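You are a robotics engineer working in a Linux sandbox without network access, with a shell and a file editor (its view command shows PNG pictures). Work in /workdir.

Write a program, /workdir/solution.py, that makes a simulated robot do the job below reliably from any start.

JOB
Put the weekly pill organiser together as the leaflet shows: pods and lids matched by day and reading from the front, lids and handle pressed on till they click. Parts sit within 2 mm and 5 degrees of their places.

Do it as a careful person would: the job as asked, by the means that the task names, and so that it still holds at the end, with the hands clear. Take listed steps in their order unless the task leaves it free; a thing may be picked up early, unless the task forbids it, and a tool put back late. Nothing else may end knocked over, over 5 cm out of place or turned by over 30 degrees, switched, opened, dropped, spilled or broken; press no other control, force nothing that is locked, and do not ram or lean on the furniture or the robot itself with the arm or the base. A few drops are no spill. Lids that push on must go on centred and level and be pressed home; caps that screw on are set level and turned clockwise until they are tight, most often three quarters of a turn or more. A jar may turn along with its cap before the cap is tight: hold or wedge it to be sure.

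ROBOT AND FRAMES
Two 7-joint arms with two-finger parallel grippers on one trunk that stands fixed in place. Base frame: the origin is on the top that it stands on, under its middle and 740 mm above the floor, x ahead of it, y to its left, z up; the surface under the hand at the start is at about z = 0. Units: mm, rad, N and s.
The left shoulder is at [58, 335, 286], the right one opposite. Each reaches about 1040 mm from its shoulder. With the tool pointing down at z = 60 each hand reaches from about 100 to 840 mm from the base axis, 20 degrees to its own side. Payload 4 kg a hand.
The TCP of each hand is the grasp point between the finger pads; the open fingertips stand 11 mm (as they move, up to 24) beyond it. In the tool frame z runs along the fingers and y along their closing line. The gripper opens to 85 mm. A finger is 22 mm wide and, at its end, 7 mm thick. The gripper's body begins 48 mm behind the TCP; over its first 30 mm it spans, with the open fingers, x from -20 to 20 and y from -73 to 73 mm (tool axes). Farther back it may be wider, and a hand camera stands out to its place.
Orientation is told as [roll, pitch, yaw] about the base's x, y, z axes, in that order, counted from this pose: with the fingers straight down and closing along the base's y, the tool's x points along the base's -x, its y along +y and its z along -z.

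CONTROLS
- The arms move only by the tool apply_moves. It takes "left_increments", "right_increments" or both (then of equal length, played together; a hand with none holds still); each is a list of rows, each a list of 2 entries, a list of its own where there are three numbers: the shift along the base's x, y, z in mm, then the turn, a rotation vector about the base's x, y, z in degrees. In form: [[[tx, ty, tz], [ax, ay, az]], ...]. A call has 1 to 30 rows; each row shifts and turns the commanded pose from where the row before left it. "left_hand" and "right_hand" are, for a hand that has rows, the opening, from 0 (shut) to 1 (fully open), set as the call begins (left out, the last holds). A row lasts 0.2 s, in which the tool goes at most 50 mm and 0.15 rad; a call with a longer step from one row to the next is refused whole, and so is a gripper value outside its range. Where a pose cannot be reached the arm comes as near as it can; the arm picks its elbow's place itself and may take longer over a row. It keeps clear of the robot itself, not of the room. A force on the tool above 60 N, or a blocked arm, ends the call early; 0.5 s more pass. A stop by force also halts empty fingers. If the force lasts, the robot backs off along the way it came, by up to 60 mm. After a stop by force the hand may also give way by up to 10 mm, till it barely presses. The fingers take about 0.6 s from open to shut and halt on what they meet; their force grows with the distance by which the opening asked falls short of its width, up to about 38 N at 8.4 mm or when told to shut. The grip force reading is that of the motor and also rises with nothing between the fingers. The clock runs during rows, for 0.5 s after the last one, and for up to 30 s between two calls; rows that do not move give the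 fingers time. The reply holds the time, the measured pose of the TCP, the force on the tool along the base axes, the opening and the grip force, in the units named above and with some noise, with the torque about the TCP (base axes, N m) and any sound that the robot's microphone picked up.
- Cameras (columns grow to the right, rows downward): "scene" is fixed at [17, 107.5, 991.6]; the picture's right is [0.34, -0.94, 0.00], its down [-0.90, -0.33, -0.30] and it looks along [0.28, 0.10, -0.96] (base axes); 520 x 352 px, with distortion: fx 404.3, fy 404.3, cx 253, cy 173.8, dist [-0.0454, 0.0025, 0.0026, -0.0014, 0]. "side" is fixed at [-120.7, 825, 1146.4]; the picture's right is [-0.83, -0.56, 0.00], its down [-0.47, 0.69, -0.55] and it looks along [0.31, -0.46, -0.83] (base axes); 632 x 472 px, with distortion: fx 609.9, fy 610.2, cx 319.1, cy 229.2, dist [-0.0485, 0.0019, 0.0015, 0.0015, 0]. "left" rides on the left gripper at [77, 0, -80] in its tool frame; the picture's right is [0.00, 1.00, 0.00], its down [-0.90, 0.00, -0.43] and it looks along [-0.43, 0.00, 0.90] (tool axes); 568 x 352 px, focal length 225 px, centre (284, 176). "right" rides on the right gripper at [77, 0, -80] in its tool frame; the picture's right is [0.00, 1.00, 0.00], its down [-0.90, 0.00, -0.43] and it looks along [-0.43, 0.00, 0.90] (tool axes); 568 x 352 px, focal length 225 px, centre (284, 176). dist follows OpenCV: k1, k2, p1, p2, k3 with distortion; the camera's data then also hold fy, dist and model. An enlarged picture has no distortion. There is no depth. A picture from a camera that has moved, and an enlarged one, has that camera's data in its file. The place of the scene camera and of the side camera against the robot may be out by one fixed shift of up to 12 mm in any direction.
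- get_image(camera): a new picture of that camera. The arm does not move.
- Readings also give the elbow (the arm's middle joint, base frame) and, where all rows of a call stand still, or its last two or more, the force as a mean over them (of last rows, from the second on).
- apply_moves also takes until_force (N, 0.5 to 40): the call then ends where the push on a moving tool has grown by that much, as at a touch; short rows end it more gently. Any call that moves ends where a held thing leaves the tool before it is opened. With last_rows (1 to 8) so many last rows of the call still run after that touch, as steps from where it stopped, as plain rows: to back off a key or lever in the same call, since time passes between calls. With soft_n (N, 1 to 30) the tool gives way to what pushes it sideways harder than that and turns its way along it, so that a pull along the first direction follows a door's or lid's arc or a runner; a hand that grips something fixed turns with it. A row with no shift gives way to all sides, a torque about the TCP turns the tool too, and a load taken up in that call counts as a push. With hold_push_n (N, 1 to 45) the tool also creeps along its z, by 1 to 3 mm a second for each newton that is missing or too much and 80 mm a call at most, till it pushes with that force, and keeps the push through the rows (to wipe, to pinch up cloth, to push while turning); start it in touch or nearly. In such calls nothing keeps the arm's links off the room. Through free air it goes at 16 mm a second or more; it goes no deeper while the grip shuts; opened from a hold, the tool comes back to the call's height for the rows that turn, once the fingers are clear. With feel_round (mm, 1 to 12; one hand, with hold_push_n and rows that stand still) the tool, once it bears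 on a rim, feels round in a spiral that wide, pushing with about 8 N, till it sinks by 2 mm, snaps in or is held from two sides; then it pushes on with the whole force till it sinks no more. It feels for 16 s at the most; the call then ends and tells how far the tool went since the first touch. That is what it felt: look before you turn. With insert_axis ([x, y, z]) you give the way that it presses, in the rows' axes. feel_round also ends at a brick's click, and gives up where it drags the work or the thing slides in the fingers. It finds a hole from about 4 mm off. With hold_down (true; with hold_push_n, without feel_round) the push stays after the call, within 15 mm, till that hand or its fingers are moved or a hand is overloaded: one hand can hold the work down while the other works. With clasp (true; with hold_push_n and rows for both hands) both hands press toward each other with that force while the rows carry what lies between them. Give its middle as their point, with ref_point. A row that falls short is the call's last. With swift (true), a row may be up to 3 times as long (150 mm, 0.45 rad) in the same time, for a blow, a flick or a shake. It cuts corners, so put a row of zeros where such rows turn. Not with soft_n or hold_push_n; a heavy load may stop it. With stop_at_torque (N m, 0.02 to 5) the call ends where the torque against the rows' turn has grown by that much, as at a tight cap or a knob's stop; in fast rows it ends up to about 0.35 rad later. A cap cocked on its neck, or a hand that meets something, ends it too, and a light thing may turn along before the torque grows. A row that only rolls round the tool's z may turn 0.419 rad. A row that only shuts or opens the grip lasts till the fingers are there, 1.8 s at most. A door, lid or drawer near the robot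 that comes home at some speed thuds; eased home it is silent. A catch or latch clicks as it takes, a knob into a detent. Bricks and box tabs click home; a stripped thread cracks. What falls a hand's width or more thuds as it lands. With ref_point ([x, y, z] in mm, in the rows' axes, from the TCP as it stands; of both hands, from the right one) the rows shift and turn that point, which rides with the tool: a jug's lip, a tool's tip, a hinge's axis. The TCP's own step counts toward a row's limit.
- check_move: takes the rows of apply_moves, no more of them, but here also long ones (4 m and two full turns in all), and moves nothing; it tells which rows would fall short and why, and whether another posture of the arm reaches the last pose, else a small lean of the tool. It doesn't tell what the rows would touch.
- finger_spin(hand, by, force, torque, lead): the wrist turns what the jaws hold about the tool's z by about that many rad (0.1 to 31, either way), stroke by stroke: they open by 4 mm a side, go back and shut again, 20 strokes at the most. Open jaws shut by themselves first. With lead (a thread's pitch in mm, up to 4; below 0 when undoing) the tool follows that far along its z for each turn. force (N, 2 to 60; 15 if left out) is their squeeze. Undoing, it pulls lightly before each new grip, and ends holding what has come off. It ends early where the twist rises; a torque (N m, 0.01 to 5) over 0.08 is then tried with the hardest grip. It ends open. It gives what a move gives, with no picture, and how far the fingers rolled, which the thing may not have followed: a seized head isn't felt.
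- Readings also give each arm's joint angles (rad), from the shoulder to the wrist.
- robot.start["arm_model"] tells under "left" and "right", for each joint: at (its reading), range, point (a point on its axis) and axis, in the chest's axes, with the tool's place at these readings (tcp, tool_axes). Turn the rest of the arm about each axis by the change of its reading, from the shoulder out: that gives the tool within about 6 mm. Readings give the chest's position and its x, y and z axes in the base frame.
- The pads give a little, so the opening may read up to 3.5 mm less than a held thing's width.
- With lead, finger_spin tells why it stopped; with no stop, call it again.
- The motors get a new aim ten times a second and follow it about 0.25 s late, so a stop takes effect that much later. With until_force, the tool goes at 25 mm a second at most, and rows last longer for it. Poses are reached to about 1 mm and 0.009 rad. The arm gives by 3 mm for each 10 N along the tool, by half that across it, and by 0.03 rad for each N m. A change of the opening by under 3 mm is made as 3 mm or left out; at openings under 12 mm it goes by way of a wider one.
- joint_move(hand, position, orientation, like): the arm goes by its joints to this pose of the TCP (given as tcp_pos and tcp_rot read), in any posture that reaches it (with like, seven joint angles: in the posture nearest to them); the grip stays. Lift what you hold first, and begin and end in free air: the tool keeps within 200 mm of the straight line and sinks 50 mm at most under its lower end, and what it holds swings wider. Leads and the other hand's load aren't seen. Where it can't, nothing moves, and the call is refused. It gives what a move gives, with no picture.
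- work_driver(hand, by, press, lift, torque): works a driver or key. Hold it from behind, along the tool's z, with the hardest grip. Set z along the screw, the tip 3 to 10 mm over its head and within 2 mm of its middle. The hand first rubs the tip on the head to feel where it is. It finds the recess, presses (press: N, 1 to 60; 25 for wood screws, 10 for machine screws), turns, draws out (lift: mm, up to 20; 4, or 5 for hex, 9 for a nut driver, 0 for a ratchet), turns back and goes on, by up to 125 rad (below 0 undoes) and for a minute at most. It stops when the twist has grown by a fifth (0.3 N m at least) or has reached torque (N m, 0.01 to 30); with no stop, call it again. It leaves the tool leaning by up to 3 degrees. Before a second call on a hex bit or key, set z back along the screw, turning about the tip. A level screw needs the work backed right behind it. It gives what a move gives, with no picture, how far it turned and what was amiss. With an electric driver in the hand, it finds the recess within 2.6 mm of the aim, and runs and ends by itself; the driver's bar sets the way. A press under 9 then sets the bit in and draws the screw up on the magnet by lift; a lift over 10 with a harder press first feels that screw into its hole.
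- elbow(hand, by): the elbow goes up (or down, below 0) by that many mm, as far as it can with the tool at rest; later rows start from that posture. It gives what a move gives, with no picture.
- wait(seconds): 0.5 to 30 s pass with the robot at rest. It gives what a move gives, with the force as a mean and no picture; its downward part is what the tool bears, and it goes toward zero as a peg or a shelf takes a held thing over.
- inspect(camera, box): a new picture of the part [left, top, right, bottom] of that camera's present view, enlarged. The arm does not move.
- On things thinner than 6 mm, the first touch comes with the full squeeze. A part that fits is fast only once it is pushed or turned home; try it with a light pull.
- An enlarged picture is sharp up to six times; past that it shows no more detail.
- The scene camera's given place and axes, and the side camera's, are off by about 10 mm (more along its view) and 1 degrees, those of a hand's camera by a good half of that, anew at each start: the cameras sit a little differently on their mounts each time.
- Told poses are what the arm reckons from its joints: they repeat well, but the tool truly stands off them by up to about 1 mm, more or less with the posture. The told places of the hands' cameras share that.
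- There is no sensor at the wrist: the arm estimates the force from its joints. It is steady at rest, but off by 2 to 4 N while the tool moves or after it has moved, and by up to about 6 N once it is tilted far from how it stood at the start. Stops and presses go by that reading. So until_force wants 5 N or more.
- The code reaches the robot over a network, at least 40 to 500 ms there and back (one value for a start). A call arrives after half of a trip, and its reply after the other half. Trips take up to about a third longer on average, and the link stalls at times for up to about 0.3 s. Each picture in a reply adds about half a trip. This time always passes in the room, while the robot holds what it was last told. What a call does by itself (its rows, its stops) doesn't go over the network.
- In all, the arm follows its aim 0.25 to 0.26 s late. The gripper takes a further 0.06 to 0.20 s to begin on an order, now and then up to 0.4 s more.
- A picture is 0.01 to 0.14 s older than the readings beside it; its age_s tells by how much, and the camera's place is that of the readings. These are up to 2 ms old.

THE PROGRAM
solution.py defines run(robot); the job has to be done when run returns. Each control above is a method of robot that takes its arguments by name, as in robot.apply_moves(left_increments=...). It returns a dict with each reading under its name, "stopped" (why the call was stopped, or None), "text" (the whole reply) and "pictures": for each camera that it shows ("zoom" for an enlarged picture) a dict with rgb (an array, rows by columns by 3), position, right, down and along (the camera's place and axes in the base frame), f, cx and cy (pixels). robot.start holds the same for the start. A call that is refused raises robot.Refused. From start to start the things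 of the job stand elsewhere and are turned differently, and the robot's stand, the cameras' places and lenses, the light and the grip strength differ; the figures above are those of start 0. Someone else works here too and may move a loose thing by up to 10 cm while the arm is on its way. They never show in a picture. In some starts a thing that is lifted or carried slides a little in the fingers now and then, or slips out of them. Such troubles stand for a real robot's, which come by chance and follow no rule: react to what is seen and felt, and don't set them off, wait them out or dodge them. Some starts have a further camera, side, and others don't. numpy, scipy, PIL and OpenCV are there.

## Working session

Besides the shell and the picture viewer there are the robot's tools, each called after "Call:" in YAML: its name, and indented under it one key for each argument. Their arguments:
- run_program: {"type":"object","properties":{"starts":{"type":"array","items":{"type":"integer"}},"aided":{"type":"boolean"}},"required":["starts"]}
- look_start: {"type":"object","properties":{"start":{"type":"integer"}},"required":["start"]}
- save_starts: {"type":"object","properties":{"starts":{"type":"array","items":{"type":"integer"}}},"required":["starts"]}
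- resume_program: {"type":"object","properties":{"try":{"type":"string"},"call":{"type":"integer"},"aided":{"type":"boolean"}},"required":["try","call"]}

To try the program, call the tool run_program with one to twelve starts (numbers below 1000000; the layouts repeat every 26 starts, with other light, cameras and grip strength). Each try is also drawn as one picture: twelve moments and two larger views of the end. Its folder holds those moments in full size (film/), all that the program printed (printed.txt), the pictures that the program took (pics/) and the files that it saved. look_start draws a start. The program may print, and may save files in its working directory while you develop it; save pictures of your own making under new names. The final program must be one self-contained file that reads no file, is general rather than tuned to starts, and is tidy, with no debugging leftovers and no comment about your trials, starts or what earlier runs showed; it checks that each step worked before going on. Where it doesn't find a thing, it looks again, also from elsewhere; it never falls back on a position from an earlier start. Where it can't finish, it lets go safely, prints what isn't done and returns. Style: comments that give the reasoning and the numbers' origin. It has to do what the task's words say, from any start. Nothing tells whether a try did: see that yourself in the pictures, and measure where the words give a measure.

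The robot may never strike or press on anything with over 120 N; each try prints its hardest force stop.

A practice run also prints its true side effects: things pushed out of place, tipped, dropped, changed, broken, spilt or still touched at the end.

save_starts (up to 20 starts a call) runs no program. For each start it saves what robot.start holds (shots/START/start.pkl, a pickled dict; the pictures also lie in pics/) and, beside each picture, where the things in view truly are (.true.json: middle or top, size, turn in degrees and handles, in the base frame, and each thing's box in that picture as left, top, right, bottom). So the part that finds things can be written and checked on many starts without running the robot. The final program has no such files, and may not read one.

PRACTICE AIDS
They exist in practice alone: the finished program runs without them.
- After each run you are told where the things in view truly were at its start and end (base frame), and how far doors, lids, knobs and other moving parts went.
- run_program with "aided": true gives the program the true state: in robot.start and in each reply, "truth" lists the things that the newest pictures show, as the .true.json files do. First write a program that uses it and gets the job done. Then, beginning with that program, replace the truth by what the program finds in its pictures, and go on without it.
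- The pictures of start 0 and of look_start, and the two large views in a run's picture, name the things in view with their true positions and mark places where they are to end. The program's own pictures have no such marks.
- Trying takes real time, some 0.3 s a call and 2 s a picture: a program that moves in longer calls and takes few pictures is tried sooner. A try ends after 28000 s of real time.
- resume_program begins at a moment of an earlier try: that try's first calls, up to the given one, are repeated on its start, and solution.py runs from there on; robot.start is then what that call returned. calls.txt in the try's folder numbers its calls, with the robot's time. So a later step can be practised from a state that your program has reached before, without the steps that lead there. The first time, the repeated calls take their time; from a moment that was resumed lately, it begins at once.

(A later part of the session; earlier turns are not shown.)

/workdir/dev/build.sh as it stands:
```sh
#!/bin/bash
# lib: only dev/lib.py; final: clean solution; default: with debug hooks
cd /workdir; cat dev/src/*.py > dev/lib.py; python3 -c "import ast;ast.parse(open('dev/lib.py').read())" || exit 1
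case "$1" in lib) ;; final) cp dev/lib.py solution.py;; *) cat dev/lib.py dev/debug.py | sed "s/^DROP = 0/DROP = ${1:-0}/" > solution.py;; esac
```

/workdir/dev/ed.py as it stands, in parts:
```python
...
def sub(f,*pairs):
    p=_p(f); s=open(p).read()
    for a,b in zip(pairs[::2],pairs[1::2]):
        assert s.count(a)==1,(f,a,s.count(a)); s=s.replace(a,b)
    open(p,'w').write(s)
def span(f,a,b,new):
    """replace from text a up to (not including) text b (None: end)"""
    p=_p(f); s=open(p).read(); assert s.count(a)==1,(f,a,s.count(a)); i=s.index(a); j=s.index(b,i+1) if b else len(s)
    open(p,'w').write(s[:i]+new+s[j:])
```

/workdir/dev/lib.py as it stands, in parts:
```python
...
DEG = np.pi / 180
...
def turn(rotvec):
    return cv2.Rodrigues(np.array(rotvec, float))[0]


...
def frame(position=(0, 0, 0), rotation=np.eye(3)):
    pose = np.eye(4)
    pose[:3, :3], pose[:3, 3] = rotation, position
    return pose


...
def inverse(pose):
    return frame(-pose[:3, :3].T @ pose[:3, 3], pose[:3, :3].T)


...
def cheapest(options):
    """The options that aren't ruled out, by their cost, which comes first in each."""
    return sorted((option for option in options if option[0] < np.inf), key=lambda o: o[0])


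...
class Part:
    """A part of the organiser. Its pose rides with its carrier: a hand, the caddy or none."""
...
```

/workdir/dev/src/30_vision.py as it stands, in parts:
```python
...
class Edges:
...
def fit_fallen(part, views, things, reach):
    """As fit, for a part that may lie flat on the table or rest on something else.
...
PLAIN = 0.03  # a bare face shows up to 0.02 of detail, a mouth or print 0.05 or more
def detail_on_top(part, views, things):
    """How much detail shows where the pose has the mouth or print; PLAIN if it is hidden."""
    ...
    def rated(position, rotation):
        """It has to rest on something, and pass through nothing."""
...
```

```bash
cd /workdir/dev; cat src/30_vision.py
```

```text
# ------------------------------------------------------------------ pictures

def chroma_of(rgb):
    """Colour without brightness, as a complex number: angle is hue, size is saturation."""
    r, g, b = np.moveaxis(rgb, -1, 0)
    return (r - (g + b) / 2 + 0.866j * (g - b)) / (r + g + b + 12)  # 12 quiets the dark's grain


def dayness(chroma, day):
    """How clearly a colour is the day's: above 1 it is, below 0 its hue is another."""
    turned = chroma * np.exp(-1j * HUES[day])
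    return np.minimum(turned.real / PALEST[day],
                      2 - np.abs(np.angle(turned)) / HUE_SPREAD[day])


def likeness(part, chroma):
    """How much a colour is the part's, from 0 to 1."""
    if part.kind == "handle":
        return np.clip(1.25 - np.abs(chroma - HANDLE_GREY) / 0.04, 0, 1)
    return np.clip(dayness(chroma, part.day) - 0.2, 0, 1)


def sample(image, pixels, smooth=True):
    """The image's values at (column, row) positions."""
    rows, columns = pixels[..., 1], pixels[..., 0]
    if image.ndim == 3:
        return np.stack([sample(image[..., c], pixels) for c in range(3)], -1)
    if smooth:
        return ndimage.map_coordinates(image, [rows, columns], order=1, mode="nearest")
    return image[np.clip(rows + 0.5, 0, image.shape[0] - 1).astype(int),
                 np.clip(columns + 0.5, 0, image.shape[1] - 1).astype(int)]


class Camera:
    """What is learnt about one camera."""

    def __init__(self):
        self.error = np.eye(4)  # its true pose in its told frame
        self.white = 0j  # its colour cast
        self.table = None  # the colour in which it shows the table


class View:
    """A picture, with the hand that carries the camera if there is one."""

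    def __init__(self, picture, camera, arm=None):
        self.picture, self.camera = picture, camera
        axes = np.c_[picture["right"], picture["down"], picture["along"]]
        self.told = frame(picture["position"], Rotation.from_matrix(axes).as_matrix())
        self.focal = picture["f"]
        self.centre = np.array([picture["cx"], picture["cy"]]) - 0.5  # as a pixel's index
        self.size = np.array(picture["rgb"].shape[1::-1])
        self.fingers = None
        if arm:
            self.place_fingers(arm.pose, arm.opening)

    @property
    def pose(self):
        return self.told @ self.camera.error

    @property
    def eye(self):
        return self.pose[:3, 3]

    @cached_property
    def rgb(self):
        return np.asarray(self.picture["rgb"], np.float32)

    @cached_property
    def tinted(self):
        return chroma_of(cv2.GaussianBlur(self.rgb, (0, 0), 0.7)).astype(np.complex64)

    @property
    def chroma(self):
        return self.tinted - self.camera.white

    def place_fingers(self, tool, opening):
        self.fingers = tool, finger_boxes(opening + 5)  # so that they don't hide what they hold

    def moved(self, tool, opening):
        """This camera's view, without a picture, with the hand at another pose."""
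        view = View(self.picture, self.camera)
        view.told = tool @ inverse(self.fingers[0]) @ self.told
        view.place_fingers(tool, opening)
        return view

    def project(self, points):
        local = apply(inverse(self.pose), points)
        return self.centre + self.focal * local[..., :2] / np.maximum(local[..., 2:], 1e-3)

    def scale_at(self, point):
        """Pixels to the mm."""
        return self.focal / apply(inverse(self.pose), point)[2]

    def on_plane(self, pixels, height):
        """Where the pixels' rays meet a level plane."""
        slopes = (np.asarray(pixels) - self.centre) / self.focal
        rays = slopes @ self.pose[:3, :2].T + self.pose[:3, 2]
        return self.eye + rays * (height - self.eye[2]) / np.minimum(rays[..., 2:], -1e-3)

    def frames(self, pixels, border=3):
        return ((pixels >= border) & (pixels <= self.size - 1 - border)).all(-1)

    def sees(self, points, things=()):
        """Which points are in the picture and not behind the robot or the things."""
        seen = self.frames(self.project(points))
        blinds = [(np.eye(4), TRUNK)] + [(t.pose, t.boxes) for t in things]
        for pose, blocks in blinds + ([self.fingers] if self.fingers else []):
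            seen &= first_hit(pose, blocks, self.eye, points, 1.0) > 1
        return seen

    def blobs(self, day, gain=1):
        """The pixels of each patch of a day's colour; gain admits paler ones."""
        mask = (dayness(gain * self.chroma, day) > 1).astype(np.uint8)
        count, labels, stats, _ = cv2.connectedComponentsWithStats(mask)
        return [np.argwhere(labels[y:y + h, x:x + w] == i)[:, ::-1] + (x, y)
                for i, (x, y, w, h, area) in enumerate(stats) if i and area >= 12]

    def table_mask(self):
        """The pixels that show bare table."""
        rgb = cv2.GaussianBlur(self.rgb, (0, 0), 1.3)
        chroma = chroma_of(rgb)
        if self.camera.table is None:  # the commonest colour just ahead of the robot
            floor = grid(np.arange(0, 450, 12), np.arange(-600, 600, 24), [0]).reshape(-1, 3)
            colours = sample(chroma, self.project(floor[self.sees(floor)]), False)
            if len(colours) < 100:
                return np.zeros(chroma.shape, bool)
            alike = np.abs(colours[:, None] - colours) < 0.012
            self.camera.table = colours[alike[alike.sum(1).argmax()]].mean()
        # Shade and glare change its saturation more than its hue.
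        off = (chroma - self.camera.table) * np.exp(-1j * np.angle(self.camera.table))
        mask = (np.hypot((off.real - 0.006) / 0.03, off.imag / 0.019) < 1) & (rgb.max(-1) > 30)
        labels, _ = ndimage.label(cv2.medianBlur(mask.astype(np.uint8), 5))
        return (np.bincount(labels.ravel()) > 1500)[labels] & (labels > 0)


# ------------------------------------------------------------- fitting edges

class Edges:
    """Where a picture shows a part's outline, searched within `reach` mm of the model's."""

    def __init__(self, part, view, things, reach):
        self.part, self.view = part, view
        pose = part.pose
        points, tangents, outward, ridge = part.outline(view.eye)
        others = [t for t in things if t is not part]
        seen = view.sees(apply(pose, points), others)
        faint = np.zeros(len(points), bool)  # against the same day's colour
        for twin in others:
            if part.day is not None and twin.day == part.day:
                faint = ~ridge & np.isfinite(first_hit(twin.pose, twin.boxes, view.eye,
                                                       apply(pose, points + 1.5 * outward)))
        if part.carrier or part.stands:  # only a part that fell onto its twin needs those
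            seen &= ~faint
        self.points, self.ridge, self.faint = points[seen], ridge[seen], faint[seen]
        pixels, ahead, beyond = (view.project(apply(pose, (points + step)[seen]))
                                 for step in (0, tangents, outward))
        along = unit(ahead - pixels)
        across = along[:, ::-1] * (1, -1)
        scale = ((beyond - pixels) * across).sum(1)
        self.normals, self.scale = across * np.sign(scale)[:, None], np.abs(scale)
        # An enlarged picture keeps some of the lens's blur, so its profiles are spread wider.
        step = 0.5 * max(1.0, view.focal / 450) ** 0.5
        limit = np.maximum(reach * self.scale, 2.0)
        count = int(limit.max(initial=0) / step) + 6
        offsets = np.arange(-count, count + 1) * step
        lines = pixels[:, None] + offsets[:, None] * self.normals[:, None]
        spread = (along * np.clip(0.7 * self.scale, 1, 4)[:, None])[:, None]
        rgb = np.mean([sample(view.rgb, lines + k * spread) for k in (-1, 0, 1)], 0)
        strength, self.trust = self.profile(rgb)
        before, after = np.roll(strength, 1, 1), np.roll(strength, -1, 1)
        peaks = (strength > np.maximum(before, after)) & (np.abs(offsets) <= limit[:, None])
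        bend = np.maximum(2 * strength - before - after, 1e-6)
        exact = offsets + step * 0.5 * (after - before) / bend  # the top of a parabola
        best = np.argsort(-strength * peaks, 1)[:, :4]
        self.offsets, strength, self.trust = (np.take_along_axis(values * peaks, best, 1)
                                              for values in (exact, strength, self.trust))
        self.weights = (strength > 1) * self.trust * np.minimum(0.4 + strength / 10, 1)
        # Half a pixel of noise; a rounded edge shifts with the light by 0.2 to 0.3 mm.
        self.scatter = np.hypot(0.5, np.where(self.ridge, 0.3, 0.2) * self.scale)
        self.origins = pixels
        self.choose(np.zeros(len(pixels), int))

    def profile(self, rgb):
        """The edge strength along the profiles (above 1 counts), and how far to trust it."""
        def fall(values, width=1.2):
            return -ndimage.gaussian_filter1d(values, width, axis=1, order=1, mode="nearest")

        if self.part.kind == "caddy":  # white is the only colour with no weak channel
            white = rgb.min(-1)
            return fall(white) / (0.02 * white.max(1, keepdims=True) + 0.5), np.ones(white.shape)
        own = likeness(self.part, chroma_of(ndimage.gaussian_filter1d(rgb, 1.2, axis=1))
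                       - self.view.camera.white)
        # Colour tells which edge it is; the sharper step in brightness tells where. Glossy
        # walls mirror other colours, so a step alone counts too, by half.
        leaving = np.clip(fall(own, 3) * 12 - 0.4, 0.4 * self.faint[:, None], 1)
        border = np.linalg.norm(fall(rgb), axis=-1) * (0.4 + leaving)
        ridge = fall(rgb.max(-1)) * np.roll(own, 3, axis=1)
        inner = self.ridge[:, None]
        return np.where(inner, ridge, border), np.where(inner, 1, np.minimum(0.5 + leaving, 1))

    def choose(self, which):
        """Settles on one of each point's candidate edges."""
        index = np.arange(len(which)), which
        self.pixels = self.origins + self.offsets[index][:, None] * self.normals
        self.found = self.weights[index] > 0
        self.credit = self.trust[index][self.found]

    def shift_from(self, pixels):
        """How far the model's points now lie outward of these pixels."""
        now = self.view.project(apply(self.part.pose, self.points))
        return ((now - pixels) * self.normals).sum(1)

    def misses(self):
        return (self.shift_from(self.pixels) / self.scatter)[self.found]


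def settle(edges, unknown, reach):
    """Chooses the candidate edges that one pose explains best, trying from many poses."""
    setter, sizes = unknown
    steps = np.diag(sizes)[np.flatnonzero(sizes)]
    slopes = []
    for step in steps / 100:
        setter(frame(step[:3], turn(step[3:])))
        slopes.append(100 * np.concatenate([e.shift_from(e.origins) / e.scatter for e in edges]))
    setter(np.eye(4))
    slopes = np.array(slopes)
    offsets = np.concatenate([e.offsets / e.scatter[:, None] for e in edges])
    weights = np.concatenate([e.weights * min(1, 30 / (len(e.points) + 1)) for e in edges])
    per_mm = np.concatenate([e.scale / e.scatter for e in edges])
    # The starts are spread so that they move the outline by up to the reach.
    starts = np.random.default_rng(0).normal(size=(int(20 * reach), len(steps)))
    moved = np.abs(starts @ slopes / per_mm).max(1, initial=1e-6)
    starts *= (np.linspace(0, reach, len(starts)) / moved)[:, None]
    for slack in (4, 3, 2, 1.5, 1, 1):
        shifts = (starts @ slopes)[..., None]
        support = weights / (1 + ((offsets - shifts) / slack) ** 2 / 2) ** 2
        scores = support.max(-1).sum(1) - 0.2 * (starts ** 2).sum(1)
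        normal = (slopes * support.sum(-1)[:, None]) @ slopes.T + np.eye(len(steps))
        pull = (support * offsets).sum(-1) @ slopes.T
        starts = np.linalg.solve(normal, pull[..., None])[..., 0]
    choices = support[scores.argmax()].argmax(-1)
    for e, which in zip(edges, np.split(choices, np.cumsum([len(e.points) for e in edges]))):
        e.choose(which)


def solve(edges, unknowns, slack=1.0):
    """Robust Gauss-Newton. An unknown is (setter, expected size of its six corrections)."""
    sizes = np.concatenate([size for _, size in unknowns]).astype(float)
    free = np.flatnonzero(sizes)
    # Neighbouring points share their errors: a picture counts as about 30 measurements.
    worth = np.concatenate([np.full(e.found.sum(), min(1, 30 / (e.found.sum() + 1)))
                            for e in edges])

    def misses(values):
        full = np.zeros(len(sizes))
        full[free] = values * sizes[free]
        for (setter, _), step in zip(unknowns, full.reshape(-1, 6)):
            setter(frame(step[:3], turn(step[3:])))
        return np.concatenate([e.misses() for e in edges])

    values, basis = np.zeros(len(free)), np.eye(len(free))
    now = np.concatenate([e.misses() for e in edges])
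    for _ in range(2):
        start = misses(values)
        slopes = np.array([misses(values + 1e-3 * b) - start for b in basis]).T / 1e-3
        for _ in range(5):
            weighted = slopes.T * worth / (1 + (now / slack) ** 2)
            step = -np.linalg.solve(weighted @ slopes + basis, weighted @ start + values)
            now = start + slopes @ step
        values = values + step
    misses(values)


# Expected corrections of a pose: x, y, z, roll, pitch, yaw.
LYING = (10, 10, 0, 0, 0, 0.2)  # flat on the table, seen from afar
STANDING = (5, 5, 0.7, 0, 0, 0.1)  # seen close up, where the arm's 1 mm in height matters
SIDEWAYS = (0, 5, 0.7, 0, 0, 0.1)
TUMBLED = (4, 4, 4, 0.1, 0.1, 0.1)
GRIPPED = (1.5, 1, 0.3, 0, 0.004, 0.01)
SLID = (1.5, 1, 4, 0, 0.02, 0.01)
TWISTED = (4, 1, 4, 0, 0.15, 0.01)  # between flat pads a part can only slide and pitch


def movable(part, sizes=LYING):
    """The part's pose as an unknown: corrections about its centre, in level axes."""
    across = (part.carrier or part).pose[:3, 1]  # in a hand, the closing line
    pivot = flat(*part.centre, np.arctan2(-across[0], across[1]))
    rest = inverse(pivot) @ part.pose
    return lambda change: setattr(part, "pose", pivot @ change @ rest), sizes


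def colour_matches(part, views, things):
    """Whether the part's colours show where its pose puts them."""
    spots = [(part, part, skin([part.boxes[0] + [[2], [-2]]], 12))]  # whose colour, on what, where
    if part.kind == "caddy":  # its edges alone would also fit a whole bay off
        spots = [(Part("lid", day), part, label.mean(0) + corners(box(14.5, 3, 0)))
                 for day, label in enumerate(LABELS)]
        spots += [(t, t, corners(box(15, 24, 0)) + t.bounds[1] * Z)
                  for t in things if t.carrier is part and t.day is not None]
    hits = []
    for view in views:
        chroma = view.chroma
        for owner, bearer, points in spots:
            points = apply(bearer.pose, points)
            points = points[view.sees(points, [t for t in things if t is not bearer])]
            hits += list(likeness(owner, sample(chroma, view.project(points), False)) > 0.15)
< truncated lines 310-352 >
...tern = grid([-12, 0, 12], [-2, 2], [0]).reshape(-1, 3)
    marks = [(day, label.mean(0) + pattern) for day, label in enumerate(LABELS)]
    marks += [(p.day, apply(p.local, 2 * p.middle + pattern * (1, 10, 1))) for p in cargo]
    steps = np.arange(-48, 49, 4) if cargo else [0]
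    shifts = grid(steps, steps, [0]).reshape(-1, 1, 3)
    along = np.linspace(-140, 140, 15)
    body, around = (grid(along, ys, [17]).reshape(-1, 3) for ys in ([-8, 20, 33], [-52, 52]))
    masks = [dayness(2 * view.chroma, day) > 0.6 for day in range(7)]
    best, best_score = None, 0.45 * len(marks)
    for (i, a), (j, b) in itertools.combinations(spots, 2):
        apart = BAY_PITCH * (j - i)
        if j - i < 2 or abs(np.linalg.norm(b - a) - apart) > apart * (0.25 if cargo else 0.1):
            continue
        pose = flat(*(a + b)[:2] / 2, 17, np.arctan2(*(b - a)[1::-1]))
        pose = pose @ frame(-(LABELS[i] + LABELS[j]).mean(0) / 2)
        scores = sum(sample(masks[day], view.project(apply(pose, points + shifts)), False).mean(1)
                     for day, points in marks)
        inside, outside = (np.median(sample(view.rgb, view.project(apply(pose, p))).min(-1))
                           for p in (body, around))
        # Its likeness on the leaflet has white all round.
        if scores.max() > best_score and (cargo or inside > 1.3 * outside):
            best, best_score = pose @ frame(shifts[scores.argmax(), 0]), scores.max()
    return best


def find_caddy(caddy, views, things):
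    """Places where the caddy may stand, as (agreement, pose)."""
    before, places = caddy.pose, []
    cargo = [t for t in things if t.carrier is caddy and t.day is not None]
    for view in views:
        if (guess := guess_caddy(view, cargo)) is not None:
            caddy.pose = guess
            fit(caddy, [view], things, reach=8)
            places.append((fit(caddy, [view], things), caddy.pose))
    caddy.pose = before
    return places


def calibrate(camera, views, caddy):
    """Finds the mounting error with which a camera's views agree on the caddy's pose.

    Returns how many of the views do.
    """
    edges, guesses, probe = [], [], Part("caddy")
    for view in (view for view in views if view.camera is camera):
        guess = guess_caddy(view)
        probe.pose = guess = caddy.pose if guess is None else guess
        if guess is not None and fit(probe, [view], [], (10, 10, 8, 0.02, 0.02, 0.1), 5) > 0.72:
            edges.append(Edges(probe, view, [], 1))
            guesses.append(guess)
    if not edges:
        return 0
    mount = (lambda error: setattr(camera, "error", error)), (6, 6, 8, 0.01, 0.01, 0.01)

    def misfit(moved_at):
        """Solves for a caddy that someone has moved before that view, if it isn't the first."""
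        camera.error, unknowns = np.eye(4), [mount]
        for i, e in enumerate(edges):
            if i in (0, moved_at):
                placed = Part("caddy")
                placed.pose = guesses[i]
                unknowns.append(movable(placed, (50, 50, 0, 0, 0, 0.5)))
            e.part = placed
        for slack in (20, 5, 1):
            solve(edges, unknowns, slack)
        return sum(np.log1p(e.misses() ** 2).mean() for e in edges) + 0.5 * (moved_at > 0)

    misfit(min(range(len(edges)), key=misfit))
    edges = [e for e in edges if np.mean(np.abs(e.misses()) < 2.5) > 0.8]
    tints = []
    for e in edges:
        caddy.pose, caddy.in_doubt = e.part.pose, False
        ends = apply(caddy.pose, grid([-138, 138], [-26, -20, -14, 26], [17]).reshape(-1, 3))
        tints += list(sample(e.view.tinted, e.view.project(ends[e.view.sees(ends)]), False))
    if tints:
        camera.white = complex(np.median(np.real(tints)), np.median(np.imag(tints)))
    return len(edges)


def guess_handle(views, up=Z, lift=0):
    """A handle, with that axis up and so far off the table, where its grey bar shows best."""
    probe, step = Part("handle"), 4
    rest = probe.grounded(frame(rotation=levelling(up)) @ frame(-probe.middle))
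    probe.pose = rest = shifted(rest, lift * Z)
    height = apply(rest, probe.boxes[0])[:, 2].max() - 2
    plane = grid(np.arange(-100, 760, step), np.arange(-800, 800, step), [height])[:, :, 0]
    points = plane.reshape(-1, 3)
    grey, looks = np.zeros(len(points)), np.full(len(points), 0.3)
    for view in views:
        seen = view.sees(points)
        colours = sample(view.chroma, view.project(points), False)
        grey += seen * np.clip(1.3 - np.abs(colours - HANDLE_GREY) / 0.025, 0, 1)
        looks += seen
    grey = (grey / looks).reshape(plane.shape[:2])
    window = grid(*[np.arange(-43, 44) * step] * 2, [height])[:, :, 0]
    peaks = []
    for yaw in np.arange(0, 180 if up[2] else 360, 2) * DEG:
        out = probe.distance(apply(flat(0, 0, 0, -yaw), window))
        bar, flank = out < -1, (out > 6) & (out < 20)
        match = cv2.filter2D(grey, -1, bar / bar.sum() - flank / flank.sum())
        peaks.append((-match.max(), flat(*points[match.argmax(), :2], 0, yaw) @ rest))
    probe.pose = cheapest(peaks)[0][1]
    return probe


def find_handle(handle, views, things):
    """Places of the handle, as (agreement, pose). Once it has been seen, it may have fallen."""
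    probe = guess_handle(views)
    standing = fit(probe, views, things, reach=6), probe.pose
    if handle.local is None or standing[0] > 0.8:
        return [standing]
    # It may rest on the table, on the caddy or on the lids.
    probes = [guess_handle(views, up, lift) for up in (Z, Y, -Z) for lift in (0, 17, 38)]
    return [standing] + [(fit_fallen(probe, views, things, 6), probe.pose) for probe in probes]


def bar_end(handle, view, side):
    """Where the grey of the handle's bar ends along its own x, within 40 mm of the model's end."""
    xs = side * (handle.bounds[1, 0] + np.arange(-40, 40, 0.5))
    line = apply(handle.pose, grid(xs, np.arange(-4, 5), [63])[:, :, 0])
    chroma = chroma_of(sample(view.rgb, view.project(line)).mean(1)) - view.camera.white
    return xs[ndimage.gaussian_filter1d(likeness(handle, chroma), 2, order=1).argmin()]


def guess_from(blob, view, part):
    """The upright pose in which the part's outline is most like a patch's, with the misfit."""
    angles = np.arange(24) * 15 * DEG
    ways = np.array([np.cos(angles), np.sin(angles)])
    extent = (blob @ ways).max(0) + 0.3
    points = np.concatenate([corners(block) for block in part.boxes])
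    spot = view.on_plane(ways @ extent / 12, part.middle[2])
    poses = [flat(*spot[:2], 0, yaw) for yaw in np.arange(18) * 10 * DEG]
    off = (view.project([apply(pose, points) for pose in poses]) @ ways).max(1) - extent
    misfit = np.abs(off).mean(1) / view.scale_at(spot)
    return misfit.min(), poses[misfit.argmin()]


def find_coloured(part, views, things):
    """Places where a pod or lid of this colour may lie, as (agreement, pose), best first."""
    guesses = [(*guess_from(blob, view, part), view)
               for view in views for blob in view.blobs(part.day) if len(blob) >= 60]
    probe, found = Part(part.kind, part.day), []
    for misfit, pose, view in cheapest(guesses):
        near = [score for score, other in found if gap(pose, other)[0] < 15]
        if misfit < 4.5 and len(near) < 2 and max(near, default=0) < 0.7:
            probe.pose = pose
            vacant = all(thing.distance(probe.centre) > 0 for thing in things)
            if vacant and fit(probe, [view], things, reach=5) > 0.5:
                showing = [v for v in views if v is view or v.sees(probe.centre[None])[0]]
                found.append((fit(probe, showing, things, reach=3), probe.pose))
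            else:
                found.append((0.0, pose))
    return sorted(found, key=lambda place: -place[0])


# ------------------------------------------------- print, and parts that fell

def patch_of(part, view, things, xs, ys, zs):
    """The picture of a patch on the part, or None if something hides it."""
    points = apply(part.pose, grid(xs, ys, zs).reshape(len(xs), -1, 3))
    if not view.sees(points[::4, ::4].reshape(-1, 3), [t for t in things if t is not part]).all():
        return None
    pixels = view.project(points)
    own = dayness(2 * sample(view.chroma, pixels, False), part.day) > 0.5
    return sample(view.rgb, pixels) if own.mean() > 0.25 else None  # print covers up to 0.7


def front_vote(part, view, things):
    """Reads the print: +1 if the part's front is where its pose says, -1 if it is
    at the other end, 0 if the picture doesn't tell."""
    if part.kind == "pod":  # the day stands on the upper half of the front wall alone
        toward = unit(apply(inverse(part.pose), view.eye))
        wall = patch_of(part, view, things, np.arange(-12, 12, 0.25), [25 * np.sign(toward[1])],
                        np.arange(15, 23, 0.25))
        if wall is None or abs(toward[1]) < 0.3:
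            return 0
        strokes = (cv2.GaussianBlur(wall, (0, 0), 4, sigmaY=2)
                   - cv2.GaussianBlur(wall, (0, 0), 4, sigmaY=8))
        contrast = np.abs(strokes).max(-1).mean() / wall.max(-1).mean()
        return int(np.sign(toward[1])) * (int(contrast < 0.03) - int(contrast > 0.07))
    top = patch_of(part, view, things, np.arange(-11, 11, 0.25), np.linspace(-19, 19, 152), [13])
    if top is None:
        return 0
    # The front half's English has 1.8 to 5 times the share of upright strokes that the back
    # half's Chinese has, however the light falls.
    across, along = (np.square(slope).reshape(len(top), 2, -1).sum((0, 2)) + 1
                     for slope in np.gradient(cv2.GaussianBlur(top, (0, 0), 1.5), axis=(0, 1)))
    front, back = across / along
    return int(front > 1.3 * back) - int(back > 1.3 * front)


PLAIN = 0.03  # a bare face shows up to 0.02 of detail, a mouth or print 0.05 or more


def detail_on_top(part, views, things):
    """How much detail shows where the pose has the mouth or print; PLAIN if it is hidden."""
    half = part.bounds[1] - (1.5 if part.kind == "pod" else 5)  # with a pod's rim, without a plug's
    points = apply(part.pose, grid(*(np.arange(-h, h, 0.5) for h in half[:2]), part.bounds[1:, 2]))
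    points, details = points[:, :, 0], []
    for view in views:
        seen = view.sees(points.reshape(-1, 3), [t for t in things if t is not part])
        seen = ndimage.binary_erosion(seen.reshape(points.shape[:2]), iterations=8, border_value=1)
        if seen.mean() > 0.25 and unit(view.eye - points.mean((0, 1))) @ part.pose[:3, 2] > 0.25:
            top = sample(view.rgb, view.project(points))
            fine = cv2.GaussianBlur(top, (0, 0), 1.5) - cv2.GaussianBlur(top, (0, 0), 6)
            details.append(np.abs(fine[seen]).max(1).mean() / (top[seen].max(1).mean() + 20))
    return np.median(details) if details else PLAIN


def stray_colour(part, view, things, pixels):
    """Follows the pixels' rays to the table.

    Gives their ends, the share of the way that is free of known things, how much they have
    the part's colour, and whether its twin or label would give them that colour anyway.
    """
    ends = view.on_plane(pixels, 0)
    free, expected = view.sees(ends).astype(float), np.zeros(len(ends), bool)
    for thing in things:
        free = np.minimum(free, first_hit(thing.pose, thing.boxes, view.eye, ends))
        if thing.kind == "caddy" or thing.day == part.day:
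            alike = [LABELS[part.day]] if thing.kind == "caddy" else thing.boxes
            expected |= np.isfinite(first_hit(thing.pose, alike, view.eye, ends, 1))
    return ends, free, likeness(part, sample(view.chroma, pixels, False)), expected


def stray_share(part, views, things, points):
    """How much of the part's colour, unaccounted for, two pictures show round each point."""
    shares = []
    for view in views:
        pixels = np.argwhere(likeness(part, view.chroma) > 0.3)[:, ::-1]
        _, free, own, expected = stray_colour(part, view, things, pixels)
        image = np.zeros(view.rgb.shape[:2])
        image[pixels[:, 1], pixels[:, 0]] = own * (free > 0) * np.where(expected, 0.15, 1)
        image = cv2.GaussianBlur(image, (0, 0), 9 * view.focal / view.eye[2])
        pixels = view.project(points)
        shares.append(sample(image, pixels, False) * view.frames(pixels))
    return np.sort(shares, 0)[:-1].sum(0)


def find_fallen(part, centre, views, things):
    """The pose of a pod or lid that lies anyhow near the centre, as (agreement, pose).

    A random search covers its colour in all the pictures; then its edges are fitted.
    """
    disc = grid(*[np.arange(-44, 45, 2.2)] * 2).reshape(-1, 2)
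    disc = disc[np.hypot(*disc.T) < 44]
    rays = [(np.tile(view.eye, (len(disc), 1)),
             *stray_colour(part, view, things, view.project(centre) + disc * view.scale_at(centre)))
            for view in views]
    eyes, ends, free, own, expected = map(np.concatenate, zip(*rays))
    gain = np.minimum(2 * own - 1, ~expected) / len(views)
    cells = centre + grid(*[np.arange(-60, 61, 2)] * 3)
    near = [thing for thing in things if thing.distance(centre) < 50]
    gaps = np.min([cells[..., 2]] + [thing.distance(cells) for thing in near], 0)
    hull, rng = skin(part.boxes, 4), np.random.default_rng(0)

    def rated(position, rotation):
        """It has to rest on something, and pass through nothing."""
        pose = frame(position - rotation @ part.middle, rotation)
        index = (apply(pose, hull) - cells[0, 0, 0]) / 2
        apart = ndimage.map_coordinates(gaps, index.T, order=1, mode="nearest")
        covered = first_hit(pose, part.boxes, eyes, ends) < free
        cost = 5 * abs(apart.min()) + np.maximum(-apart, 0).sum() - gain[covered].sum()
        return cost, position, rotation

    tries = [rated(centre + rng.normal(size=3) * 10, rotation)
             for rotation in Rotation.from_quat(rng.normal(size=(1500, 4))).as_matrix()]
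    for count, size in ((24, 6), (10, 3), (5, 1.5), (3, 0.7)):
        tries = cheapest(tries)[:count]
        for i in list(range(count)) * (1200 // count):
            step = rng.normal(size=6) * size * (rng.random(6) < 0.5)
            _, position, rotation = tries[i]
            nudged = rated(position + step[:3], turn(step[3:] / 20) @ rotation)
            tries[i] = cheapest([tries[i], nudged])[0]
    _, position, rotation = cheapest(tries)[0]
    # Rolled over, it has nearly or just the same outline; only its top has any detail.
    probe, places = Part(part.kind, part.day), []
    axis = frame(part.boxes[0].mean(0))
    for roll in np.arange(0, 360, 90 if part.kind == "pod" else 180) * DEG:
        probe.pose = (frame(position - rotation @ part.middle, rotation)
                      @ axis @ frame(rotation=turn(roll * Y)) @ inverse(axis))
        agreement = fit_fallen(probe, views, things, 4)
        detail = np.log2(detail_on_top(probe, views, things) / PLAIN)
        places.append((agreement + 0.1 * np.clip(detail, -2, 1), probe.pose))
    return max(places, key=lambda place: place[0])
```

```bash
cd /workdir/dev; cat fftest.py; cat ffall.py; time python3 fftest.py 020_start72:369,384
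```

```text
from ffshow import *
D=[]; dd=lib.detail_on_top; ffn=lib.fit_fallen
def d2(p,v,t): x=dd(p,v,t); D[-1].append(round(float(x),3)); return x
def f2(*a): x=ffn(*a); D.append([round(float(x),2)]); return x
lib.detail_on_top=d2; lib.fit_fallen=f2; rows=[]
for name,c,part,V,P in cases(sys.argv[1:]):
    D.clear(); a,part.pose=find_fallen(part,c['centre'],V,[p.hollowed() for p in P]); rows.append([tile(v,part) for v in V])
    print(name,c['views'][-1],part.name,[((part.centre-x['centre']).round().tolist(),x['tilt']) for x in c['truth']],round(a,2),round(np.arccos(np.clip(part.pose[2,2],-1,1))/DEG),'flipped' if part.pose[:3,2]@c['pose'][:3,2]<0 else '',sorted(D)[::-1][:3])
sheet(rows)
from ffshow import *
import os
def one(nm):
    out=[]
    try:
      for name,c,part,V,P in cases([nm]):
        t=time.time(); a,T=find_fallen(part,c['centre'],V,[p.hollowed() for p in P])
        d=np.linalg.norm(apply(T,part.middle)-apply(c['pose'],part.middle)); ang=np.arccos(np.clip(T[:3,2]@c['pose'][:3,2],-1,1))/DEG
        same=d<2 and ang<6 and (a>SURE)==(c['score']>SURE) or max(a,c['score'])<SURE and '58' not in nm
        out.append(None if same else f"{name} {c['views'][-1]} {part.name} was {c['score']:.2f} {apply(c['pose'],part.middle).round()} {c['pose'][:3,2]} now {a:.2f} {apply(T,part.middle).round()} {T[:3,2]} {[(x['centre'],x['tilt']) for x in c['truth']]}")
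    except KeyError: pass
    return out
from multiprocessing import Pool
N=[d.split('/')[-1] for g in sys.argv[1:] for d in sorted(glob.glob('/workdir/runs/'+g+'*')) if os.path.exists(d+'/log.pkl')]
with Pool(2) as p: R=sum(p.map(one,N,1),[])
print(len(R),'cases'); print('\n'.join(x for x in R if x))
020_start72 369 MON lid [([-4.0, -7.0, -6.0], 0)] 0.44 46  [[0.38, 0.03], [0.34, 0.108]]
020_start72 384 MON lid [([-12.0, -20.0, 1.0], 0)] 0.35 90  [[0.25, 0.112], [0.24, 0.043]]
real	0m23.013s
user	0m23.036s
sys	0m0.156s
```

```bash
cd /workdir/dev; sed -n 305,356p src/30_vision.py
```

```text
        chroma = view.chroma
        for owner, bearer, points in spots:
            points = apply(bearer.pose, points)
            points = points[view.sees(points, [t for t in things if t is not bearer])]
            hits += list(likeness(owner, sample(chroma, view.project(points), False)) > 0.15)
    return sum(hits) > 0.4 * len(hits)


def fit(part, views, things, sizes=LYING, reach=4):
    """Fits the part's pose to its edges. Returns the share of its outline that agrees."""
    unknown = movable(part, sizes)
    for within in (reach, 1):
        edges = [Edges(part, view, things, within) for view in views]
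        settle(edges, movable(part, sizes), within)
        solve(edges, [unknown])
    hits = sum(e.credit[np.abs(e.misses()) < 2.5].sum() for e in edges)
    # The 8 keeps a few points from passing for a part.
    return hits / (sum(len(e.points) for e in edges) + 8) * colour_matches(part, views, things)


def fit_fallen(part, views, things, reach):
    """As fit, for a part that may lie flat on the table or rest on something else.

    A pose that none of the known things would hold up counts for less.
    """
    fit(part, views, things, TUMBLED, reach)
    on_table = part.grounded(part.pose)
    lift = (apply(part.pose, corners(part.bounds)) - apply(on_table, corners(part.bounds)))[:, 2]
    if lift.max() > 7 or lift.mean() > 3.5:  # the lowest thing to rest on is a bay's floor, at 5 mm
        agreement = fit(part, views, things, TUMBLED, 3)
        hull = apply(part.pose, skin(part.boxes, 4))
        return agreement - 0.15 * all(thing.distance(hull).min() > 4 for thing in things)
    part.pose = on_table
    return fit(part, views, things, STANDING, 2)


# ------------------------------------------------------------------- finding

def guess_caddy(view, cargo=()):
    """The caddy's likeliest pose by the colours of its labels and its cargo, or None."""
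    spots = []
    for day in range(7):
        for blob in view.blobs(day) + view.blobs(day, 2.5):  # from afar they blur into the white
            patch = view.on_plane(blob, 17)
            # A label is 32 x 12 mm, and makes one patch with its pod.
            if 14 < np.linalg.norm(np.ptp(patch, axis=0)) < (130 if cargo else 52):
                spots.append((day, (patch.min(0) + patch.max(0)) / 2))
    pattern = grid([-12, 0, 12], [-2, 2], [0]).reshape(-1, 3)
    marks = [(day, label.mean(0) + pattern) for day, label in enumerate(LABELS)]
    marks += [(p.day, apply(p.local, 2 * p.middle + pattern * (1, 10, 1))) for p in cargo]
    steps = np.arange(-48, 49, 4) if cargo else [0]
    shifts = grid(steps, steps, [0]).reshape(-1, 1, 3)
```

```bash
cd /workdir/dev; cp src/30_vision.py /tmp/30_bak.py; cat > /tmp/e.py <<'E'
from ed import *
sub('30','''    tries = [rated(centre + rng.normal(size=3) * 10, rotation)
             for rotation in Rotation.from_quat(rng.normal(size=(1500, 4))).as_matrix()]
''','''    quaternions = rng.normal(size=(2000, 4))
    quaternions[1500:, :2] = 0  # a quarter of the tries are upright, as it left the fingers
    tries = [rated(centre + rng.normal(size=3) * 10, rotation)
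             for rotation in Rotation.from_quat(quaternions).as_matrix()]
''')
E
PYTHONPATH=. python3 /tmp/e.py; ./build.sh lib; time python3 fftest.py 020_start72:369,384; ls -t /tmp/*.png | head -3
```

```text
020_start72 369 MON lid [([-2.0, -9.0, -5.0], 0)] 0.51 47  [[0.47, 0.03], [0.41, 0.121]]
020_start72 384 MON lid [([-13.0, -16.0, 5.0], 0)] 0.38 83  [[0.28, 0.128], [0.27, 0.05]]
/tmp/a.png
/tmp/2.png
/tmp/1.png
real	0m19.995s
user	0m19.977s
sys	0m0.208s
```

View /tmp/a.png

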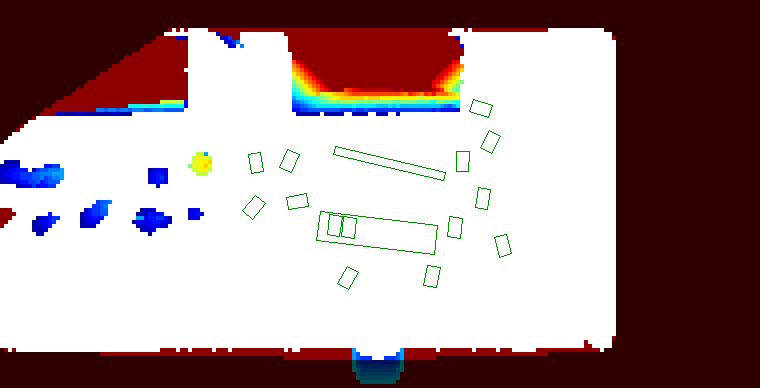

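```bash
cd /workdir/dev; cat ffshow.py; cat rep.py
```

```text
import sys; sys.path.insert(0,'/workdir/dev')
from rep import *
def cases(names):
    for nm in names:
        name,_,ns=nm.partition(':'); r=Run(name)
        for c in r.d['ff']:
            if ns and str(c['views'][-1]) not in ns.split(','): continue
            P=[]
            for k,d,T in c['things']:
                p=Part(k,d); p.pose=T; P.append(p)
            yield name,c,Part(c['kind'],c['day']),[r.view(n) for n in c['views']],P
def tile(v,part,S=230):
    c=v.project(part.centre); h=48*v.scale_at(part.centre); k=S/(2*h)
    M=np.array([[k,0,S/2-k*c[0]],[0,k,S/2-k*c[1]]])
    im=cv2.warpAffine(np.clip(v.rgb*1.4,0,255).astype(np.uint8)[:,:,::-1],M,(S,S))
    for q in v.project(apply(part.pose,part.outline(v.eye)[0][::2])): cv2.circle(im,tuple((M@np.r_[q,1]).round().astype(int)),1,(255,255,255),-1)
    return im
def sheet(rows,S=230):
    rows=[np.hstack(r+[np.zeros((S,S,3),np.uint8)]*(4-len(r))) for r in rows]
    if len(rows)>4:
        rows+= [rows[0]*0]*(len(rows)%2); rows=[np.hstack(rows[i:i+2]) for i in range(0,len(rows),2)]
    cv2.imwrite('/workdir/dev/a.png',np.vstack(rows))
if __name__=='__main__':
    rows=[]
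    for name,c,part,V,P in cases(sys.argv[1:]):
        part.pose=c['pose']; rows.append([tile(v,part) for v in V])
    sheet(rows)
import pickle,sys,glob,time
sys.path.insert(0,'/workdir/dev')
from vis import *
import lib
class Stop(Exception): pass
class Run:
    def __init__(s,name):
        s.dir=sorted(glob.glob(f'/workdir/runs/*{name}'))[-1]; s.s=int(s.dir.split('start')[-1])
        s.d=pickle.load(open(s.dir+'/log.pkl','rb')); s.log=s.d['log']; s.ev=s.d['ev']
        s.start=s.d.get('start') or pickle.load(open(f'/workdir/shots/{s.s}/start.pkl','rb'))
        for c,p in s.start['pictures'].items():
            if 'rgb' not in p: p['rgb']=cv2.imread(f'{s.dir}/pics/000_{c}.png')[:,:,::-1].copy()
    def pic(s,n):
        k,a,o=s.log[n-1]; p=dict(list(o['pictures'].values())[0])
        F=sorted((int(f.split('/')[-1].split('_')[0]),f) for f in glob.glob(f'{s.dir}/pics/*.png') if '/000_' not in f)
        p['rgb']=cv2.imread(F[s.pics().index(n)][1])[:,:,::-1].copy(); return p
    def reading(s,n):
        for k,a,o in s.log[:n][::-1]:
            if o and 'left_tcp_pos' in o: return o
        return s.start
    def job(s,n=None):
        r=Fake(s); j=Job(r)
        for a in j.arms: a.camera.error,a.camera.white,a.camera.table=s.d['cams'][a.name]
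        j.room.taken=np.unpackbits(s.d['taken'])[:j.room.taken.size].reshape(j.room.taken.shape).astype(bool)
        poses=s.d['poses']
        if n:
            e=[e for e in s.ev if e['n']<=n]
            if e: poses=e[-1]['things']
            j.arms[0].readings.update(s.reading(n))
            for a in j.arms: a.aim=a.pose
        for k,d,T in poses:
            for p in [j.caddy]+j.parts:
                if (p.kind,p.day)==(k,d): p.pose=T; p.in_doubt=False
        return j
    def view(s,n):
        k,a,o=s.log[n-1]; c=Camera(); name=a['camera']
        if name=='scene': return View(s.pic(n),c)
        c.error,c.white,c.table=s.d['cams'][name]; arm=Arm(Fake(s),dict(s.reading(n)),name); v=View(s.pic(n),c,arm); v.n=n; return v
    def event(s,e):
        P=[]
        for k,d,T in e['things']:
            p=Part(k,d); p.pose=T; P.append(p)
            if (k,d)==(e['kind'],e['day']): me=p
        return me,P,[s.view(v[0]) for v in e['views']]
    def pics(s,a=0,b=10**9): return [i+1 for i,(k,_,o) in enumerate(s.log) if k in('get_image','inspect') and o and a<=i+1<=b]
class Fake:
    Refused=Stop
    def __init__(s,run): s.start=run.start
    def check_move(s,**k): return {'text':''}
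def roommap(j,k=5):
    j.room.distance(np.zeros((1,3))); solid=j.room.fields[0]<0
    h=np.where(solid.any(2),solid.shape[2]-solid[:,:,::-1].argmax(2),0)
    im=cv2.applyColorMap((h*9).astype(np.uint8),cv2.COLORMAP_JET); im[h==0]=255; im[j.room.fields[1]<0]//=3
    im=cv2.resize(im,None,fx=k,fy=k,interpolation=cv2.INTER_NEAREST)
    for p in j.things():
        q=(p.surroundings(0)[:,:2]-j.room.cells[0,0,0,:2])/10*k+k/2
        cv2.polylines(im,[cv2.convexHull(q[:,::-1].astype(np.int32))],True,(0,140,0),1)
    return im[::-1,::-1][8*k:-10*k]
```

View /workdir/dev/a.png

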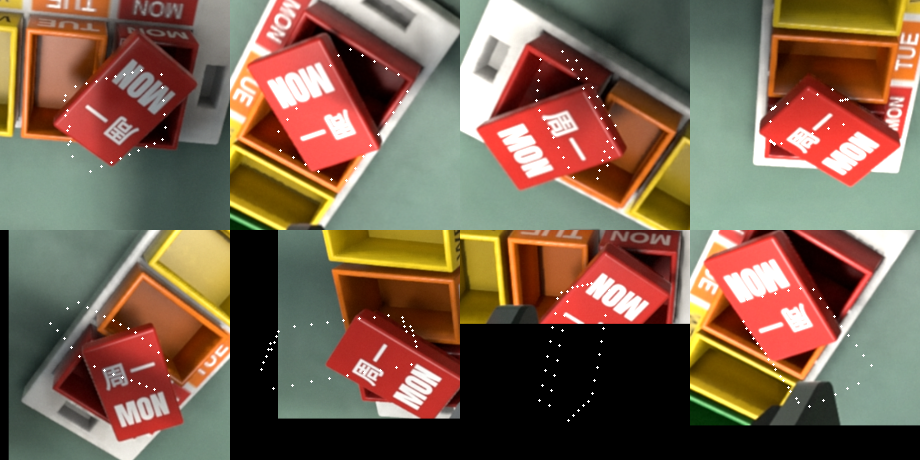

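```bash
cd /workdir/dev; cp /tmp/30_bak.py src/30_vision.py; cat > /tmp/e.py <<'E'
from ed import *
span('30','''    tries = [rated(centre + rng.normal(size=3) * 10, rotation)''',None,'''    def searched(axes):
        """The best pose among those that are turned about these axes only."""
        rotations = Rotation.from_quat(rng.normal(size=(500 * sum(axes), 4)) * (*axes, 1))
        tries = [rated(centre + rng.normal(size=3) * 10, r) for r in rotations.as_matrix()]
        for count, size in ((24, 6), (10, 3), (5, 1.5), (3, 0.7)):
            tries = cheapest(tries)[:count]
            for i in list(range(count)) * (400 * sum(axes) // count):
                step = rng.normal(size=6) * size * (rng.random(6) < 0.5)
                _, position, rotation = tries[i]
                nudged = rated(position + step[:3], turn(step[3:] * axes / 20) @ rotation)
                tries[i] = cheapest([tries[i], nudged])[0]
        _, position, rotation = cheapest(tries)[0]
        return frame(position - rotation @ part.middle, rotation)

    # Rolled over, it has nearly or just the same outline; only its top has any detail.
    tumbled, axis = searched((1, 1, 1)), frame(part.boxes[0].mean(0))
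    poses = [tumbled @ axis @ frame(rotation=turn(roll * DEG * Y)) @ inverse(axis)
             for roll in range(0, 360, 90 if part.kind == "pod" else 180)]
    probe, places = Part(part.kind, part.day), []
    for pose in poses + [searched((0, 0, 1))]:  # often it lands upright, as it left the fingers
        probe.pose = pose
        agreement = fit_fallen(probe, views, things, 4)
        detail = np.log2(detail_on_top(probe, views, things) / PLAIN)
        places.append((agreement + 0.1 * np.clip(detail, -2, 1), probe.pose))
    return max(places, key=lambda place: place[0])
''')
E
PYTHONPATH=. python3 /tmp/e.py; ./build.sh lib; time python3 fftest.py 020_start72:369,384
```

```text
020_start72 369 MON lid [([0.0, 1.0, -1.0], 0)] 0.96 1  [[0.86, 0.115], [0.38, 0.03], [0.34, 0.108]]
020_start72 384 MON lid [([1.0, -13.0, 0.0], 0)] 0.5 6  [[0.4, 0.12], [0.25, 0.112], [0.24, 0.043]]
real	0m26.120s
user	0m26.132s
sys	0m0.176s
```

```bash
cd /workdir/dev; time timeout 570 python3 ffall.py 02 2>&1 | cut -c1-260
```

```text
31 cases
020_start72 369 MON lid was 0.44 [262. 140.  34.] [0.65 0.3  0.7 ] now 0.96 [266. 148.  39.] [ 0.01 -0.    1.  ] [([266.0, 147.0, 40.0], 0)]
020_start72 399 MON lid was 0.41 [252. 140.  33.] [-0.55 -0.18  0.82] now 0.95 [266. 148.  39.] [-0.    0.01  1.  ] [([266.0, 147.0, 40.0], 0)]
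real	3m56.850s
user	6m52.661s
sys	0m1.092s
```

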